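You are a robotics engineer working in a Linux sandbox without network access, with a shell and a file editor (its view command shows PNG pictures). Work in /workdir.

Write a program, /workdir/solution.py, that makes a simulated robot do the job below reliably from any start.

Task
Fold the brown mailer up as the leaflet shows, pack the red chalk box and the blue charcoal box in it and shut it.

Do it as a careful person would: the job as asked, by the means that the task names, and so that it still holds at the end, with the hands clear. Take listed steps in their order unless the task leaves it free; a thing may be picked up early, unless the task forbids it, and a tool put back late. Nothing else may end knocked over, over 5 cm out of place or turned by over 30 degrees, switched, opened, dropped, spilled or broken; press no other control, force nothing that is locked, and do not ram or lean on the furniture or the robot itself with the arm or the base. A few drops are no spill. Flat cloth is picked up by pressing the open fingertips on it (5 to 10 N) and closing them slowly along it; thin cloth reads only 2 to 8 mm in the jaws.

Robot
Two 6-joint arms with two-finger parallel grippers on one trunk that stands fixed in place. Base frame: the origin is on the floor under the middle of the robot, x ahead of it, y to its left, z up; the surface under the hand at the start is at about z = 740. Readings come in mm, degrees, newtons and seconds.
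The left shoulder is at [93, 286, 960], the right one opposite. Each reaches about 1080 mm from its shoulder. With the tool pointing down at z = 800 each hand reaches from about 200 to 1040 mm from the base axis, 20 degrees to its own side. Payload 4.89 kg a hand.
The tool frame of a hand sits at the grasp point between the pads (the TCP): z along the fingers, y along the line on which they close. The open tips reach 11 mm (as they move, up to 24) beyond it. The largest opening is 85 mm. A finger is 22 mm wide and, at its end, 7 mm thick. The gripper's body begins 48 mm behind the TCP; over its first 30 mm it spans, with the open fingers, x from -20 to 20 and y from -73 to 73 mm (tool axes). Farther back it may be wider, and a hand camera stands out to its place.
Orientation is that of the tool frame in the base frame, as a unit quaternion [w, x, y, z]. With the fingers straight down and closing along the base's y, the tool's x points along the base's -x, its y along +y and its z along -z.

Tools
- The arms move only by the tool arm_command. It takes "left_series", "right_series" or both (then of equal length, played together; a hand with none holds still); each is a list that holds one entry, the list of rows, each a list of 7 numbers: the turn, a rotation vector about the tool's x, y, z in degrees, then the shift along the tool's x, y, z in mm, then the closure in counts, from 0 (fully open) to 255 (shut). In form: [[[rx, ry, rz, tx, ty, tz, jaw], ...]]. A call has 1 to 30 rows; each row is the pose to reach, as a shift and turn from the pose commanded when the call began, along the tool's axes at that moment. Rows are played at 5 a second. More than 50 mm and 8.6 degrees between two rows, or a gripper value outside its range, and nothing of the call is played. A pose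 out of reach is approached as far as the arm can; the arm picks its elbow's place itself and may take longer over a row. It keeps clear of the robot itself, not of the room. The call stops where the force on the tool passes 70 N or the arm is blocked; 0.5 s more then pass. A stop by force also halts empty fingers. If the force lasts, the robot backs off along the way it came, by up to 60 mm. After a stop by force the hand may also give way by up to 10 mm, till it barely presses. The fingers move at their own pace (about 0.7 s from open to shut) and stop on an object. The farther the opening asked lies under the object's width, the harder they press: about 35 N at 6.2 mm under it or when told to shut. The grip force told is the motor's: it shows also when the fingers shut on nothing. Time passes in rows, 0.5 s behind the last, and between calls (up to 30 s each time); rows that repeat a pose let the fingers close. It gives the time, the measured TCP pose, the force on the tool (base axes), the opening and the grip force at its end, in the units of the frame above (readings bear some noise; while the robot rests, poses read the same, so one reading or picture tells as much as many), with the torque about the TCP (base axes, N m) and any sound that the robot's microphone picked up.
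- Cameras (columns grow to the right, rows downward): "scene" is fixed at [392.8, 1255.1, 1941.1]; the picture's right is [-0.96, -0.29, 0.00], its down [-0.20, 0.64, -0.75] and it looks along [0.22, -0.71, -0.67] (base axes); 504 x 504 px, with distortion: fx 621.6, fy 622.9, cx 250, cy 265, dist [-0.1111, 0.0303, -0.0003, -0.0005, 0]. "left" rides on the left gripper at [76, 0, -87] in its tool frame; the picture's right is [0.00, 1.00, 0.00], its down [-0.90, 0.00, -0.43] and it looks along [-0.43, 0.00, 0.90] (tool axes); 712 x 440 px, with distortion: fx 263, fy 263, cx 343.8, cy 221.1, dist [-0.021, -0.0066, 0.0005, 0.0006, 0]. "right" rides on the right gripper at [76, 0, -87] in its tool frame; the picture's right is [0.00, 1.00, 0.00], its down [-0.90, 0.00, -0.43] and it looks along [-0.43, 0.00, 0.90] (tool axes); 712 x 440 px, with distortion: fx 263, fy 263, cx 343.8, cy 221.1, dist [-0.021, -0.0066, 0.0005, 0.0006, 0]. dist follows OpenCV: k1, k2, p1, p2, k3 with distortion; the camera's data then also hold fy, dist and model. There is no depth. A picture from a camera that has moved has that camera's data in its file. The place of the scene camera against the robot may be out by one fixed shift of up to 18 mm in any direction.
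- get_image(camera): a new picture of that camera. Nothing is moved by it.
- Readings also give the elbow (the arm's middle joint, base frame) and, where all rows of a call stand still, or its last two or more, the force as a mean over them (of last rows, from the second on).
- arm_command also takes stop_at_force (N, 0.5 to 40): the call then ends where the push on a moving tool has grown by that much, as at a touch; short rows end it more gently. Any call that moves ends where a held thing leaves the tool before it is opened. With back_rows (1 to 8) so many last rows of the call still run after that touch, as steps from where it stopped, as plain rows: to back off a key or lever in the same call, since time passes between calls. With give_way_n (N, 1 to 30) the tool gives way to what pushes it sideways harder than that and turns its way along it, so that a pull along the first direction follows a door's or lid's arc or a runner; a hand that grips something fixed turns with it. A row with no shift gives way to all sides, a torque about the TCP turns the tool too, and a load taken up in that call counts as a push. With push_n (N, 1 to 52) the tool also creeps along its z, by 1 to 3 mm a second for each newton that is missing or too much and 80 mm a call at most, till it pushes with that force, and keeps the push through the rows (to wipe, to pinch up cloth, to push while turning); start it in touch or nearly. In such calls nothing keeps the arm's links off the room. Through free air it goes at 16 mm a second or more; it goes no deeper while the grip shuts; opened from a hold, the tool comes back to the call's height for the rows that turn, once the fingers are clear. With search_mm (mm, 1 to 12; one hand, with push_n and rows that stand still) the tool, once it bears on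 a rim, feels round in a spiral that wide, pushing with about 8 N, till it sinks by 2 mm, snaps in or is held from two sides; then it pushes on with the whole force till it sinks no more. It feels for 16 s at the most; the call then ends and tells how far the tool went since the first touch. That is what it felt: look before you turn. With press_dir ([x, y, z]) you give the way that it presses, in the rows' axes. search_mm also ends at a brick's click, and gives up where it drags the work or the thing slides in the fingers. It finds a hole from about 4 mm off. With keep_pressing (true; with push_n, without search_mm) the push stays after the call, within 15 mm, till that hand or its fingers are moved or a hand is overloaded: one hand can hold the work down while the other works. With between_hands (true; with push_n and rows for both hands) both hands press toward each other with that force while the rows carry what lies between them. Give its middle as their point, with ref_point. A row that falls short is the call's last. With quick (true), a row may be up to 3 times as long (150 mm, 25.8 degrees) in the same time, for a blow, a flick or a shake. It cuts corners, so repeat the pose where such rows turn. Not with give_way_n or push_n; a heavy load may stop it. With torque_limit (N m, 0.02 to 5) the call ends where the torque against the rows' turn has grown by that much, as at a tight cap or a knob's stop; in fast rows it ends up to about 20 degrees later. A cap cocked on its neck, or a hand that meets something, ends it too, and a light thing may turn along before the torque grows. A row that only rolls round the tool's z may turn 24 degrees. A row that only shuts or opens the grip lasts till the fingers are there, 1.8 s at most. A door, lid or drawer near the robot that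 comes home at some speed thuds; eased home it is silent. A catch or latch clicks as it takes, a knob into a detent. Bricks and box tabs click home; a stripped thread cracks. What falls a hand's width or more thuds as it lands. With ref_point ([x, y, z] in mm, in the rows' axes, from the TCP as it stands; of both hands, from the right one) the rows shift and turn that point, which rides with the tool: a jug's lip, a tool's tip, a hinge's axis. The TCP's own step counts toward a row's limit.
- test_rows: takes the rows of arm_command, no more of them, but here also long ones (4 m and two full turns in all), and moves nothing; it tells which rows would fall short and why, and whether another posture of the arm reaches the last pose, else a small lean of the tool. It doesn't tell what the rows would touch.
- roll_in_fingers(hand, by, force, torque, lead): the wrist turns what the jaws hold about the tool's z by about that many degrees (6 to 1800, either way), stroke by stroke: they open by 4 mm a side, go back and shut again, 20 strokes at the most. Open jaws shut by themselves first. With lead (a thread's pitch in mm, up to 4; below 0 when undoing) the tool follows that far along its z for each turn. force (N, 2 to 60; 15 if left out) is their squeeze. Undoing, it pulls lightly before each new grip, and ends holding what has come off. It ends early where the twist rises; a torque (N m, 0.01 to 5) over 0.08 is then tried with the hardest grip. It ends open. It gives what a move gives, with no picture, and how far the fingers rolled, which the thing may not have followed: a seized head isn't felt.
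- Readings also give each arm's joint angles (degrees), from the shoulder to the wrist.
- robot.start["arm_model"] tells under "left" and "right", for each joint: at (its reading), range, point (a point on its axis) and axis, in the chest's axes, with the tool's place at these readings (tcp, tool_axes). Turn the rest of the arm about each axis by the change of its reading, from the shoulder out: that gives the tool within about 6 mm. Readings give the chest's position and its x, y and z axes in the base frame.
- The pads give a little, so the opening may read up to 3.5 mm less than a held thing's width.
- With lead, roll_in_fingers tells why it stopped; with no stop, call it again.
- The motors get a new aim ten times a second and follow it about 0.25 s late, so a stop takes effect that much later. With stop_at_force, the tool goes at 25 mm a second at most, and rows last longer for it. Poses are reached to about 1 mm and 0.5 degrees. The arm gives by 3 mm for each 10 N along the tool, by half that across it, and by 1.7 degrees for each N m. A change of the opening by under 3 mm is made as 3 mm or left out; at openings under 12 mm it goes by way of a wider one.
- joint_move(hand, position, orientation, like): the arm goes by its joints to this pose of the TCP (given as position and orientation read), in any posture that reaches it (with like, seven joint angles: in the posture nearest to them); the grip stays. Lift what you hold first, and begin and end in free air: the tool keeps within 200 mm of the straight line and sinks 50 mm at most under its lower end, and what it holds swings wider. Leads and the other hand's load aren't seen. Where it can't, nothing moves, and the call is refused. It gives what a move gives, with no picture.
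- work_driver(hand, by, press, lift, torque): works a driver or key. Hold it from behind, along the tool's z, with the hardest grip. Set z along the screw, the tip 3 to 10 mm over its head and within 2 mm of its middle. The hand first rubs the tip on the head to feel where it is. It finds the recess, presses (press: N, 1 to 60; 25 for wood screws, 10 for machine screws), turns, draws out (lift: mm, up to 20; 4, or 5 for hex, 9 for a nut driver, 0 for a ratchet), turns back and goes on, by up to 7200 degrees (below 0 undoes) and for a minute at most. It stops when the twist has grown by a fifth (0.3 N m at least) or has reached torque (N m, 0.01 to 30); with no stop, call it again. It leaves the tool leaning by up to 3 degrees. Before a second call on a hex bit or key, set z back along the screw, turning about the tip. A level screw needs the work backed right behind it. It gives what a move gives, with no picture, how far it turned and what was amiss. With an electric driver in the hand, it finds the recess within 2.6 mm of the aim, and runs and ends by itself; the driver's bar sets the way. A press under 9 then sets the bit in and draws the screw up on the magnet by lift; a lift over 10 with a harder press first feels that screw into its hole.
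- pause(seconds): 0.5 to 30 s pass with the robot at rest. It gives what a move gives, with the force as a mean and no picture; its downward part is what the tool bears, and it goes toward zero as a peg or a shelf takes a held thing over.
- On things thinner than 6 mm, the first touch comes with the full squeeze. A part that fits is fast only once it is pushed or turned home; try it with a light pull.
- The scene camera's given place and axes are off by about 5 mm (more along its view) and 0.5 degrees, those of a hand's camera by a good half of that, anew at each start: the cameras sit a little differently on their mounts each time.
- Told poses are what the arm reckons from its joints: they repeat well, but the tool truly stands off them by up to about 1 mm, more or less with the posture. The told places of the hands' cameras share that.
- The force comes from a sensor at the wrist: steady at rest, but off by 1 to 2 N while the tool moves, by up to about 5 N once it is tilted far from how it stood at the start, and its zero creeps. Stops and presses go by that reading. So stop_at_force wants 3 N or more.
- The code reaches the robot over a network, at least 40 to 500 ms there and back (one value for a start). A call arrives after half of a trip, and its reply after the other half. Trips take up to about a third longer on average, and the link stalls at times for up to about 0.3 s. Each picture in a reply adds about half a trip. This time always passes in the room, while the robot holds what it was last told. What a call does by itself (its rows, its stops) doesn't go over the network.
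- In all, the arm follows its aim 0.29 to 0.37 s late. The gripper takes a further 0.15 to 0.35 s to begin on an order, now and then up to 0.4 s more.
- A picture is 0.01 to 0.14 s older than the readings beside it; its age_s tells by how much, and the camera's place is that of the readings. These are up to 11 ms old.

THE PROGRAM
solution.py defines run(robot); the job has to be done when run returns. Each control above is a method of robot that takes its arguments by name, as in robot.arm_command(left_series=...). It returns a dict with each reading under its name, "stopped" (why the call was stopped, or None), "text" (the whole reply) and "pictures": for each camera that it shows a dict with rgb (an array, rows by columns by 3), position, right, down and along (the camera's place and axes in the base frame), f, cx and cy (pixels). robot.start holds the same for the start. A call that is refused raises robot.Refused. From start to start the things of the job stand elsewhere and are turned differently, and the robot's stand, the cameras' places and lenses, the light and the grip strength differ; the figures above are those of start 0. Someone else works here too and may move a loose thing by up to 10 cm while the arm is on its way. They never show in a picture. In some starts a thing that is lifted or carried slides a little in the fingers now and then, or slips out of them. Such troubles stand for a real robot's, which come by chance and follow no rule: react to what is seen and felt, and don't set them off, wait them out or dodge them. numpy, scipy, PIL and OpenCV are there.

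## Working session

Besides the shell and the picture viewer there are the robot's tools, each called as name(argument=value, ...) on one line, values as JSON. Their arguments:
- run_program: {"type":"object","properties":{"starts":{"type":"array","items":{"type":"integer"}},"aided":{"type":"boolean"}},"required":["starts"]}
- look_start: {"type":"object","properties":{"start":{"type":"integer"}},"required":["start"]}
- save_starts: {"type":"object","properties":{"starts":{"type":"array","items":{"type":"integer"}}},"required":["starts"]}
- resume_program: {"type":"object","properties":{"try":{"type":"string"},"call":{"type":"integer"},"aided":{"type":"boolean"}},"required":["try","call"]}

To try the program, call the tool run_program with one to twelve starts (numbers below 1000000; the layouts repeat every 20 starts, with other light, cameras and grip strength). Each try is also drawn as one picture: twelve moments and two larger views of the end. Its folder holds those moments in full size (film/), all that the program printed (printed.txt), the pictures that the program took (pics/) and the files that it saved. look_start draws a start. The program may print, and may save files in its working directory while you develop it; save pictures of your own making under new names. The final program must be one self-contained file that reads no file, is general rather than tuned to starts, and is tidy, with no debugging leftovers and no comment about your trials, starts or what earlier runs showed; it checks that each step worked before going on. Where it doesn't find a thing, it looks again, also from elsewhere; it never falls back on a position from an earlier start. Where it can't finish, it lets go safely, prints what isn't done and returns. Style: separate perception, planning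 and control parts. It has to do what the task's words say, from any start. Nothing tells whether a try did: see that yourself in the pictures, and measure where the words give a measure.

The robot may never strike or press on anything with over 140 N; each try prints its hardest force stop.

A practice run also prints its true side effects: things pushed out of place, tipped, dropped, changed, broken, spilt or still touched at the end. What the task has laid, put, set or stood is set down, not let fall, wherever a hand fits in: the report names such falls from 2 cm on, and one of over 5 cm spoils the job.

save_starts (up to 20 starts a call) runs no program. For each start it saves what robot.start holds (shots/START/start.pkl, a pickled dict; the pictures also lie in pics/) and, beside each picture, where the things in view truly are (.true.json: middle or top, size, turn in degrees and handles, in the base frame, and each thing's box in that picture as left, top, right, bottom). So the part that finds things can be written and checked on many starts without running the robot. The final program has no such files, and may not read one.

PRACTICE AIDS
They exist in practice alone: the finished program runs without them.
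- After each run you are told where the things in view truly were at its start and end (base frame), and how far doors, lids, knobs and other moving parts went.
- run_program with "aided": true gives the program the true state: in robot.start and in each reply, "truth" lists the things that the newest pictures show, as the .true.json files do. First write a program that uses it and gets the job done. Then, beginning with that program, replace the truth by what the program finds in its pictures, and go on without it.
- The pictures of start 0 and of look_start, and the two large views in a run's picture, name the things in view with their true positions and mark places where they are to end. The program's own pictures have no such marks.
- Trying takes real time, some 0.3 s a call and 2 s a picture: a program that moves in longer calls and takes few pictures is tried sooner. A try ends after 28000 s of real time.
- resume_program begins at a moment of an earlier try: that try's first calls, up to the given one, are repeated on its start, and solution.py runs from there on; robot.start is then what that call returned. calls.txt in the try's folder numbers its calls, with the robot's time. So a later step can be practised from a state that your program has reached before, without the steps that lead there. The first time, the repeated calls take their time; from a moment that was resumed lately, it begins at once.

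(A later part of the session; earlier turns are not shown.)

```bash
cd /workdir; ls runs/046_start18 runs/046_start18/pics | head -60; cat runs/046_start18/calls.txt | cut -c1-260
```

```text
runs/046_start18:
calls.txt
film
film.png
pics
printed.txt
solution.py

runs/046_start18/pics:
000_left.json
000_left.png
000_right.json
000_right.png
000_scene.json
000_scene.png
002_right.json
002_right.png
003_left.json
003_left.png
030_right.json
030_right.png
042_right.json
042_right.png
043_left.json
043_left.png
046_right.json
046_right.png
047_left.json
047_left.png
1 2.4 s arm_command
2 2.6 s get_image
3 3.0 s get_image
4 6.6 s arm_command
5 8.4 s arm_command
6 10.7 s arm_command
7 14.9 s arm_command
8 16.1 s arm_command
9 18.0 s arm_command
10 20.8 s arm_command
11 22.2 s arm_command
12 23.9 s arm_command
13 26.4 s arm_command
14 28.2 s arm_command
15 30.6 s arm_command
16 34.9 s arm_command
17 36.1 s arm_command
18 38.0 s arm_command
19 40.8 s arm_command
20 42.2 s arm_command
21 43.8 s arm_command
22 48.9 s arm_command
23 49.1 s get_image
24 51.2 s arm_command
25 53.4 s arm_command
26 56.0 s arm_command
27 61.3 s arm_command
28 63.4 s arm_command
29 65.6 s arm_command
30 67.1 s arm_command
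31 70.0 s arm_command
32 70.3 s get_image
33 70.7 s get_image
34 74.6 s arm_command
35 74.8 s get_image
36 75.1 s get_image
37 77.1 s arm_command
38 79.0 s arm_command
39 81.2 s arm_command
40 88.1 s arm_command
41 90.0 s arm_command
42 91.9 s arm_command
43 98.9 s arm_command
```

View /workdir/runs/046_start18/film.png

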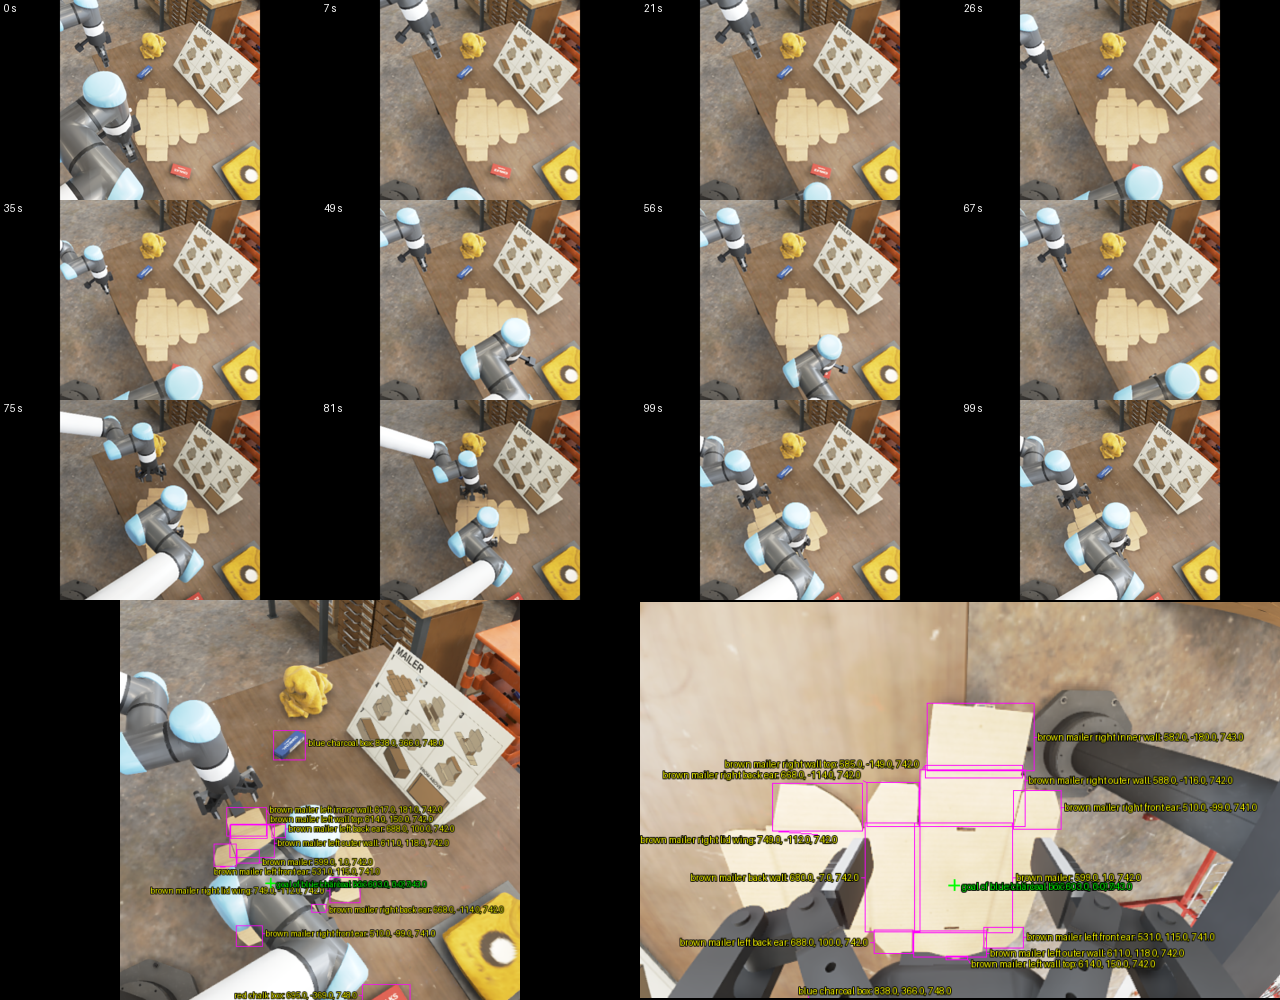

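View /workdir/runs/046_start21/film.png

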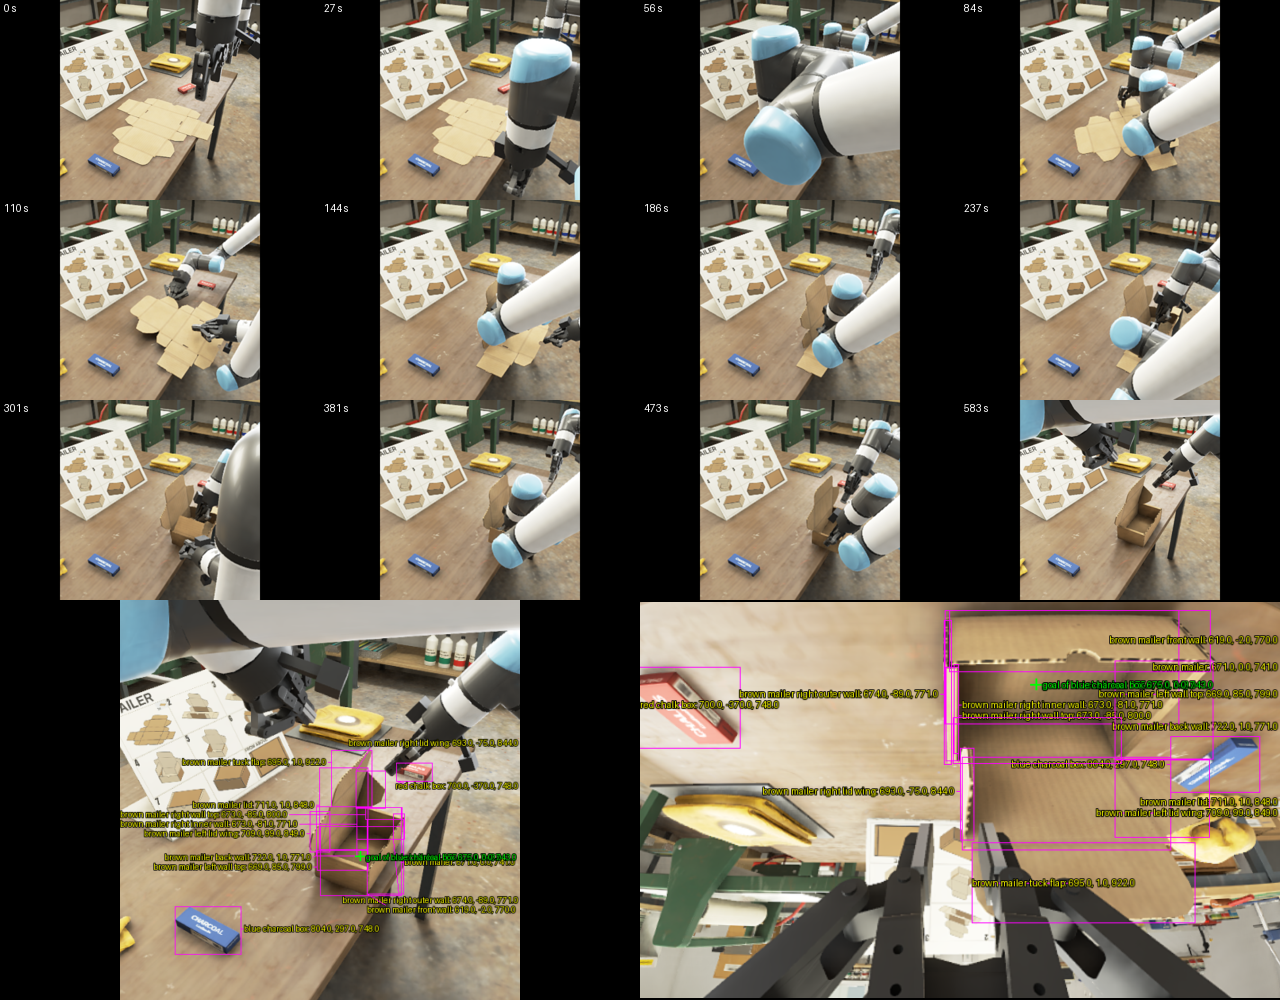

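```bash
cd /workdir && cat src/e_job.py
```

```text
# =============================================================================
# The job
# =============================================================================

TRIES = 3
LEAST_SPRING = 0.4          # a bent panel pushes back at least so hard


def attempt(what, action, tries=TRIES):
    """Repeat an action until it tells that it has worked."""
    if not any(action() for _ in range(tries)):
        raise Unfinished(f"could not {what}")


class Job:
    def __init__(self, robot):
        self.arms = Arms(robot)
        self.hands = self.arms.hands
        self.right, self.left = self.hands[RIGHT], self.hands[LEFT]
        self.table = TABLE_HEIGHT
        self.blank, self.boxes, self.work = None, {}, None
        self.tray_holder = None

    def steps(self):
        return [("find the things", self.survey),
                ("find the table's edge", self.feel_table),
                ("bring the blank to the edge", self.place_blank),
                ("fold the back wall up", self.fold_back_wall),
                ("fold the front wall up", self.fold_front_wall),
                ("fold the ears in", self.fold_ears),
                ("fold the side walls up", self.raise_sides),
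                ("roll the inner walls down", self.roll_sides),
                ("fold the lid's wings", self.fold_wings),
                ("fold the tuck flap", self.fold_tuck_flap),
                ("pack the blue charcoal box", lambda: self.pack(BLUE, first=True)),
                ("pack the red chalk box", lambda: self.pack(RED, first=False)),
                ("shut the lid", self.shut_lid)]

    def work_at(self, frame):
        self.work = frame
        for side, hand in self.hands.items():
            hand.frame = frame.seen_by(side)

    # --- Finding things ---

    def survey(self):
        blank, boxes = None, {}
        for index in range(len(vantage_points(RIGHT))):
            self.arms.move_both(lambda side: [vantage_points(side)[index]], base=True, dwell=2)
            pictures = [hand.picture() for hand in self.hands.values()]
            blank = blank or locate_blank(pictures, self.table)
            for box in (BLUE, RED):
                boxes[box] = boxes.get(box) or locate_box(pictures, box, self.table)
            if blank and all(boxes.values()):
                self.blank, self.boxes = blank, boxes
                return
        raise Unfinished("the flat mailer or a box is nowhere to be seen")

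    def search_box(self, hand, box):
        for pose in vantage_points(hand.side):
            hand.move(pose, base=True, dwell=2)
            if place := locate_box([hand.picture()], box, self.table):
                return place
        raise Unfinished(f"the {box.name} is nowhere to be seen")

    def feel_table(self):
        right, left = (self.feel_edge(hand) for hand in (self.right, self.left))
        self.table = (right[2] + left[2]) / 2
        edge = Frame(right + (left - right) * right[1] / (right[1] - left[1]),
                     bearing(right - left))
        self.work_at(edge.shifted(0, OVERHANG_AT, 0))

    def feel_edge(self, hand):
        """A point of the table's front edge, by a touch on its front and one on its top."""
        x, y = probing_lane(hand.side, self.blank, self.boxes)

        def at(x, z):
            return Pose((x, y, self.table + z), DOWN)

        hand.move(at(x, 160), base=True)
        for x in x - np.arange(TRIES + 1) * 50:
            hand.move(at(x, 40), at(x, 18), base=True, dwell=1)
            if not hand.feel(at(x, -14), force=5, base=True):
                break
            hand.back_off(0, 0, 30)
        x = hand.probe(at(x + 260, -14), speed=4)[0] + FINGER_HALF_WIDTH
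        hand.move(at(x - 25, -14), at(x - 25, 12), at(x + 15, 12), base=True, dwell=2)
        z = hand.probe(at(x + 15, -14), speed=1.5)[2]
        hand.move(at(x + 15, 160), base=True)
        return vec(x, y, z)

    # --- Placing the blank ---

    def place_blank(self):
        for doubt in range(2 * TRIES):
            route = blank_route(self.blank._replace(origin=vec(*self.blank.origin[:2], self.table)),
                                self.work)
            if self.clear_room(route):
                continue
            if self.slide_blank(first_stage(route)) and self.blank_is_at(self.work, 6 + doubt):
                return
            self.survey()
        raise Unfinished("the blank does not stay at the edge")

    def blank_is_at(self, place, tolerance):
        seen = refined_blank([hand.picture() for hand in self.hands.values()], place)
        return bool(seen) and same_place(seen, place, tolerance, 3)

    def clear_room(self, route):
        """Put aside what is in the way; tells whether anything was."""
        room = working_room(route, self.work)
        in_the_way = [box for box, place in self.boxes.items()
                      if clearance(box_rim(box, place), room) < 15]
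        for box in in_the_way:
            hand = self.hand_for(box)
            goal = parking_place(box, hand.side, self.work, room)
            try:
                start = self.pick(hand, box)
                end = box_grasp(box, goal, hand.side, GRIP_DEPTH).opened(hand.gap)
                hand.move(*carry_path(start, end)[:-1], base=True, speed=25, dwell=1)
                self.set_down(hand)
            except Slipped:
                self.lose_box(hand)
        if in_the_way:
            self.survey()
        return bool(in_the_way)

    def slide_blank(self, route):
        clamp, start, end = Clamp(route, self.work), route[0], route[-1]

        def at(frames, play=0.0, lift=0.0):
            return lambda side: [clamp.pose(side, frame, play, lift) for frame in frames]

        self.arms.move_both(at([start], 12, 130), base=True, dwell=2)
        if not self.blank_is_at(start, 9):
            return False
        self.arms.move_both(at([start], 12, 20), base=True, dwell=1)
        landed_on_something = self.arms.feel_both(at([start], 12, 1.5), 5, base=True)
        if landed_on_something:
            self.arms.move_both(at([start], 12, 130), base=True)
            return False
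        self.arms.move_both(lambda side: at([start], 12)(side) + at([start])(side), base=True,
                            speed=4, dwell=1)
        self.arms.move_both(at(route), base=True, dwell=3)
        self.arms.move_both(at([end], 6, 1), base=True, speed=3)
        self.arms.move_both(at([end], 6, 130), base=True, dwell=2)
        return True

    # --- Folding the tray ---

    def fold(self, hand, panel, stroke):
        attempt(f"bend the {panel}", lambda: hand.stroke(stroke) > LEAST_SPRING)

    def fold_back_wall(self):
        """Pressing the overhanging front wall down tips the lid up, and a finger gets under it."""
        def bent():
            self.arms.move_both(BEFORE_SEESAW.get, dwell=3)
            free = self.right.force
            self.left.move(SEESAW_DOWN, speed=6, dwell=1)
            self.right.move(BELOW_WING, speed=15)
            self.left.move(HOLD_FROM_FRONT.approach[0], speed=15)
            with self.left.holding(HOLD_FROM_FRONT):
                return self.right.stroke(back_wall_stroke(), free) > LEAST_SPRING

        self.arms.move_both(lambda side: [Pose((200, -50, 200), UPRIGHT)])
        attempt("bend the back wall", bent)

    def fold_front_wall(self):
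        with self.left.holding(HOLD_FROM_ABOVE):
            self.fold(self.right, "front wall", front_wall_stroke())
        self.square_tray(self.right, LOOSE_FRONT_GRIP)
        self.right.move(REST)

    def fold_ears(self):
        for hand, holder in ((self.right, self.left), (self.left, self.right)):
            with holder.holding(HOLD_BASE):
                for end in (-1, 1):
                    self.fold(hand, f"{hand.name} ears", ear_stroke(end))
            if holder is self.left:
                holder.move(REST)

    def raise_sides(self):
        """The crease along the top of each is bent first, while its outer wall can be held flat."""
        for hand, holder in ((self.left, self.right), (self.right, self.left)):
            with holder.holding(HOLD_FAR_PANEL):
                self.fold(hand, f"{hand.name} inner wall", side_stroke(TOP_HINGE, 95))
            with holder.holding(HOLD_BASE):
                if hand is self.right:
                    hand.move(*nudge_path(), speed=25)
                self.fold(hand, f"{hand.name} outer wall", side_stroke(SIDE_HINGE, 90))
            if holder is self.right:
                holder.move(REST)

    def roll_sides(self):
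        with self.left.holding(HOLD_BASE):
            self.roll(self.right)
        self.latch(self.right, self.left)
        self.left.move(Pose((180, -10, 140), PINCH))
        self.roll(self.left)
        self.let_go_of_wall(self.right)
        self.latch(self.left, self.right)
        self.right.move(REST)
        self.left.move(WALL_GRIP.shifted(0, TRAY_SHIFT, 0), speed=15, dwell=2)
        self.work_at(self.work.shifted(0, TRAY_SHIFT, 0))
        self.tray_holder = self.left
        self.square_tray(self.right, FRONT_GRIP)

    def roll(self, hand):
        self.arms.clicks = 0
        for poses, speed in roll_legs():
            hand.move(*poses, speed=speed)
        self.pinch_wall(hand, WALL_GRIP)

    def pinch_wall(self, hand, grip):
        hand.move(grip, dwell=8)
        if not -1.6 < hand.width - SIDE_WALL_THICKNESS < 4:
            raise Unfinished(f"the {hand.name} double wall is not between the fingers")

    def latch(self, hand, thumb):
        """The thumb bears on the wall's top while the pinch strokes the inner wall down, lets it
        sink and shuts again, which sends the tab into its slot."""
        def clicked():
            with thumb.holding(HOLD_FAR_WALL):
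                hand.move(WALL_GRIP.shifted(0, 0, -11), speed=1.5, dwell=2)
                hand.grip(14, dwell=8)
                hand.move(WALL_GRIP.opened(14), speed=6)
                hand.move(WALL_GRIP, dwell=8)
            self.pinch_wall(hand, WALL_GRIP)
            return self.arms.clicks

        attempt(f"press the {hand.name} tab into its slot", clicked, tries=2 * TRIES)

    def let_go_of_wall(self, hand):
        hand.grip(ABOVE_WALL.gap, dwell=4)
        hand.move(ABOVE_WALL)

    def hold_tray(self, hand):
        """Pass the tray to this hand; the other lets go only then."""
        if self.tray_holder is not hand:
            hand.move(REST, ABOVE_WALL)
            hand.move(WALL_HOLD.opened(ABOVE_WALL.gap), speed=25)
            self.pinch_wall(hand, WALL_HOLD)
            self.let_go_of_wall(self.tray_holder)
            self.tray_holder.move(REST)
            self.tray_holder = hand

    def move_tray(self, place):
        """Slide the tray, in its holder's pinch, to this place."""
        self.work_at(place)
        self.tray_holder.move(WALL_HOLD, speed=7, dwell=2)

    def square_tray(self, hand, grip):
        """A pinch of the front wall sets the tray square and in its place along the side walls."""
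        holder, around = self.tray_holder, grip.opened(32)
        way = [around._replace(tip=tip) for tip in ((80, -52, 132), (*grip.tip[:2], 82), grip.tip)]
        hand.move(*way, speed=30)
        if holder:
            holder.grip(17, dwell=4)
            holder.move(WALL_HOLD.opened(17), speed=10)
        hand.move(grip, dwell=8)
        found = abs(hand.width - CARD) < 2
        hand.move(around, dwell=3)
        if holder:
            self.pinch_wall(holder, WALL_HOLD)
        hand.move(*way[::-1], speed=30)
        if not found:
            raise Unfinished("the front wall is not where it should be")

    # --- Preparing the lid ---

    def fold_wings(self):
        for side in (RIGHT, LEFT):
            self.hold_tray(self.hands[-side])
            self.hands[side].move(REST)
            self.fold(self.hands[side], f"{SIDE_NAME[side]} lid wing", wing_stroke())

    def fold_tuck_flap(self):
        stroke, hand = tuck_stroke(), self.left

        def gripped():
            hand.move(*stroke.approach)
            hand.move(stroke.approach[-1].opened(0), dwell=7)
            if abs(hand.width - CARD) < 2:
                return True
            hand.move(*stroke.approach[::-1])

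        attempt("grip the tuck flap", gripped)
        hand.stroke(stroke._replace(approach=[]))

    # --- Boxes ---

    def hand_for(self, box):
        return self.left if self.boxes[box].origin[1] > self.work.origin[1] else self.right

    def pick(self, hand, box):
        """Take the box by its top; gives the pose (base frame) in which it was taken."""
        for _ in range(2 * TRIES):
            grasp = box_grasp(box, self.boxes[box], hand.side, GRIP_DEPTH)
            hand.move(grasp.shifted(0, 0, 190), grasp.shifted(0, 0, 110), base=True, dwell=2)
            place = locate_box([hand.picture()], box, self.table)
            if not (place and same_place(place, self.boxes[box], 25, 25, period=180)):
                self.boxes[box] = place or self.search_box(hand, box)
                continue
            self.boxes[box] = place
            grasp = box_grasp(box, place, hand.side, GRIP_DEPTH)
            hand.move(grasp.shifted(0, 0, 35), base=True, speed=25, dwell=2)
            if not hand.feel(grasp, force=6, base=True):
                if self.grips(hand, box):
                    hand.carrying = box
                    return hand.base_pose
                hand.move(grasp, base=True, dwell=4)
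            hand.move(grasp.shifted(0, 0, 60), base=True)
        raise Unfinished(f"the {box.name} can't be gripped")

    def grips(self, hand, box):
        hand.move(hand.base_pose.opened(box.width - 3.5), base=True, dwell=8)
        return abs(hand.width - box.width + 1) < 2 and hand.reading("gripper_force") > 3

    def set_down(self, hand):
        box, (x, y, _) = hand.carrying, hand.base_pose.tip
        hand.feel(hand.base_pose._replace(tip=vec(x, y, self.table + box.height - GRIP_DEPTH)),
                  force=4, speed=3, base=True)
        hand.carrying = None
        hand.grip(box.width + 16)
        hand.move(hand.base_pose.shifted(0, 0, 120), base=True)

    def lose_box(self, hand):
        hand.carrying = None
        hand.move(hand.base_pose.shifted(0, 0, 80), base=True)

    def pack(self, box, first):
        slot, home = slot_for(box, first), self.work

        def put_in():
            hand = self.hand_for(box)
            self.hold_tray(self.hands[-hand.side])
            try:
                self.insert(hand, box, slot)
            except Slipped:
                self.lose_box(hand)
                self.free_fallen_box(hand, box, home)
                self.roll_flat(hand, box)
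            return self.seen_in_tray(hand, box)

        attempt(f"put the {box.name} in", put_in, tries=2 * TRIES)
        self.move_tray(home)
        hand = self.hands[-self.tray_holder.side]
        if first:
            attempt(f"lay the {box.name} flat", lambda: self.settle(hand, box, 5, front=-21),
                    tries=2 * TRIES)
            self.push_back(hand, box, slot)
        attempt(f"lay the {box.name} flat", lambda: self.settle(hand, box, slot.y), tries=2 * TRIES)

    def seen_in_tray(self, hand, box):
        hand.move(VIEW, dwell=2)
        place = locate_box([hand.picture()], box, self.table + CARD)
        return place if place and between_walls(place, self.work) else None

    def insert(self, hand, box, slot):
        """A box that meets something on its way in is taken back to the table."""
        start = self.pick(hand, box)
        beside, *over = map(hand.frame.pose_to_base, way_over_wall(slot, hand.gap))
        way = [*carry_path(start, beside), *over]
        hand.move(*way, base=True, speed=35, dwell=2)
        hand.feel(Pose(slot.tip, ACROSS, hand.gap), force=6)
        if hand.pose.tip[2] > slot.tip[2] + 12:
            hand.move(*way[::-1], base=True, speed=35, dwell=1)
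            self.set_down(hand)
            return
        hand.carrying = None
        hand.grip(box.width + 4)
        hand.move(way[-1].opened(hand.gap), base=True, speed=15)

    def free_fallen_box(self, hand, box, home):
        """It may lean on the tray's wall. The tray is drawn away from under one that is outside,
        and one that is inside is taken out; then the tray sweeps a gap for the fingers."""
        def drawn_back(by):
            return home.shifted(-hand.side * by, 0, 0)

        self.move_tray(drawn_back(130))
        around, outside, clear, *_ = way_off_wall(box.width + 30)
        hand.move(clear, outside, dwell=3)
        hand.feel(around, force=5)
        if self.grips(hand, box):
            *way, end = way_off_wall(hand.gap)[1:]
            hand.move(*way, speed=20)
            hand.feel(end, force=15)
            hand.grip(box.width + 16)
        hand.move(hand.pose.shifted(62, 0, 88), speed=15)
        hand.move(Pose((280, -14, 150), ACROSS))
        self.move_tray(home)
        self.move_tray(drawn_back(40))

    def roll_flat(self, hand, box):
        """A box that stands on its narrow side, in the tray or beside it, is rolled over."""
        for view in (VIEW.shifted(220, 0, 0), VIEW):
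            hand.move(view, dwell=2)
            if place := locate_on_side([hand.picture()], box, self.table + CARD / 2):
                x, y, _ = hand.frame.to_local(place.origin)
                across = place.matrix[:, 1] @ hand.frame.matrix
                if self.feel_top(hand, max(x, 8), y) > box.width - 5:
                    hand.drag(*across * np.copysign(28, across[1] * (8 - y)))
                hand.back_off(0, 0, 70, speed=20)

    def feel_top(self, hand, x, y):
        """The height of what lies at this spot, where the shut fingers stay in touch."""
        hand.move(in_tray(y, CARRY_HEIGHT, x), in_tray(y, 56, x), dwell=3)
        hand.feel(in_tray(y, 16, x), force=3, speed=3)
        return hand.frame.to_local(hand.touch_point)[2]

    def push_back(self, hand, box, slot):
        hand.move(in_tray(-27, CARRY_HEIGHT), in_tray(-27, 30), speed=20, dwell=2)
        end = slot.y - box.width / 2 - FINGER_THICKNESS
        if not hand.feel(in_tray(-27, 16), force=5, speed=4):
            hand.move(in_tray(-18, 14), in_tray(end, 14), speed=4, dwell=2)
            hand.move(in_tray(end - 3, 26), speed=6)
        hand.move(in_tray(0, 44), in_tray(0, CARRY_HEIGHT), speed=10)

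    def settle(self, hand, box, goal_y, **limits):
        """Tells whether the box is seen in its place and felt to lie flat; if it isn't, it is
        slid that way by its top."""
        place = self.seen_in_tray(hand, box)
        if not place:
            return False
        x, y, _ = hand.frame.to_local(place.origin)
        spot_x, spot_y = np.clip(x + 10, 8, 50), np.clip(y + 6, -18, 20)
        flat = self.feel_top(hand, spot_x, spot_y) < CARD + box.height + 4
        settled = flat and lies_in_tray(box, place, self.work, **limits)
        if not settled:
            shift_y = goal_y - y if flat else min(goal_y - y, -20)
            hand.drag(-x, max(shift_y, -27 - spot_y), 0)
        hand.back_off(0, 0, 25)
        hand.move(in_tray(0, CARRY_HEIGHT))
        return settled

    # --- Shutting ---

    def shut_lid(self):
        holder = self.tray_holder
        hand = self.hands[-holder.side]
        self.square_tray(hand, FRONT_GRIP)
        self.let_go_of_wall(holder)
        holder.move(REST)
        with holder.holding(HOLD_NEAR_WALL):
            if not (self.tuck_lid_in(hand, OPEN_LID) or self.tuck_lid_in(hand, AJAR_LID)):
                raise Unfinished("the lid does not stay shut")
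        self.arms.move_both(lambda side: [REST.shifted(0, 0, 60)])

    def tuck_lid_in(self, hand, start):
        """Tells whether the lid went all the way down and does not follow the finger up."""
        approach, swing = lid_swing()
        hand.move(*approach)
        hand.move(*swing, speed=12)
        hand.move(*lid_tucking(start), speed=5, dwell=2)
        hand.press(12, dwell=20)
        down = hand.frame.to_local(hand.touch_point)[2] < WALL_HEIGHT + 1
        hand.back_off(0, 0, 9, speed=3)
        hand.grip(hand.gap, dwell=12)
        following = hand.force
        hand.move(hand.pose.shifted(0, 0, 110), dwell=8)
        return down and (following - hand.force)[2] < 2 * LEAST_SPRING

    def stand_clear(self):
        """Set down what is carried, let go, and raise both hands."""
        troubles = Unfinished, Slipped, self.arms.robot.Refused
        for hand in self.hands.values():
            with suppress(*troubles):
                if hand.carrying:
                    self.set_down(hand)
                elif hand.width > hand.gap + 1:
                    hand.grip(min(hand.width + 16, FULL_GAP))
        with suppress(*troubles):
            self.arms.feel_both(lambda side: [self.hands[side].base_pose.shifted(0, 0, 120)],
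                                force=40, base=True)


def run(robot):
    job = Job(robot)
    steps = job.steps()
    for index, (_, step) in enumerate(steps):
        try:
            step()
        except (Unfinished, robot.Refused) as trouble:
            print(f"Stopped: {trouble}. Not done: {', '.join(name for name, _ in steps[index:])}.")
            job.stand_clear()
            return
    print("The mailer is folded, packed and shut.")
```

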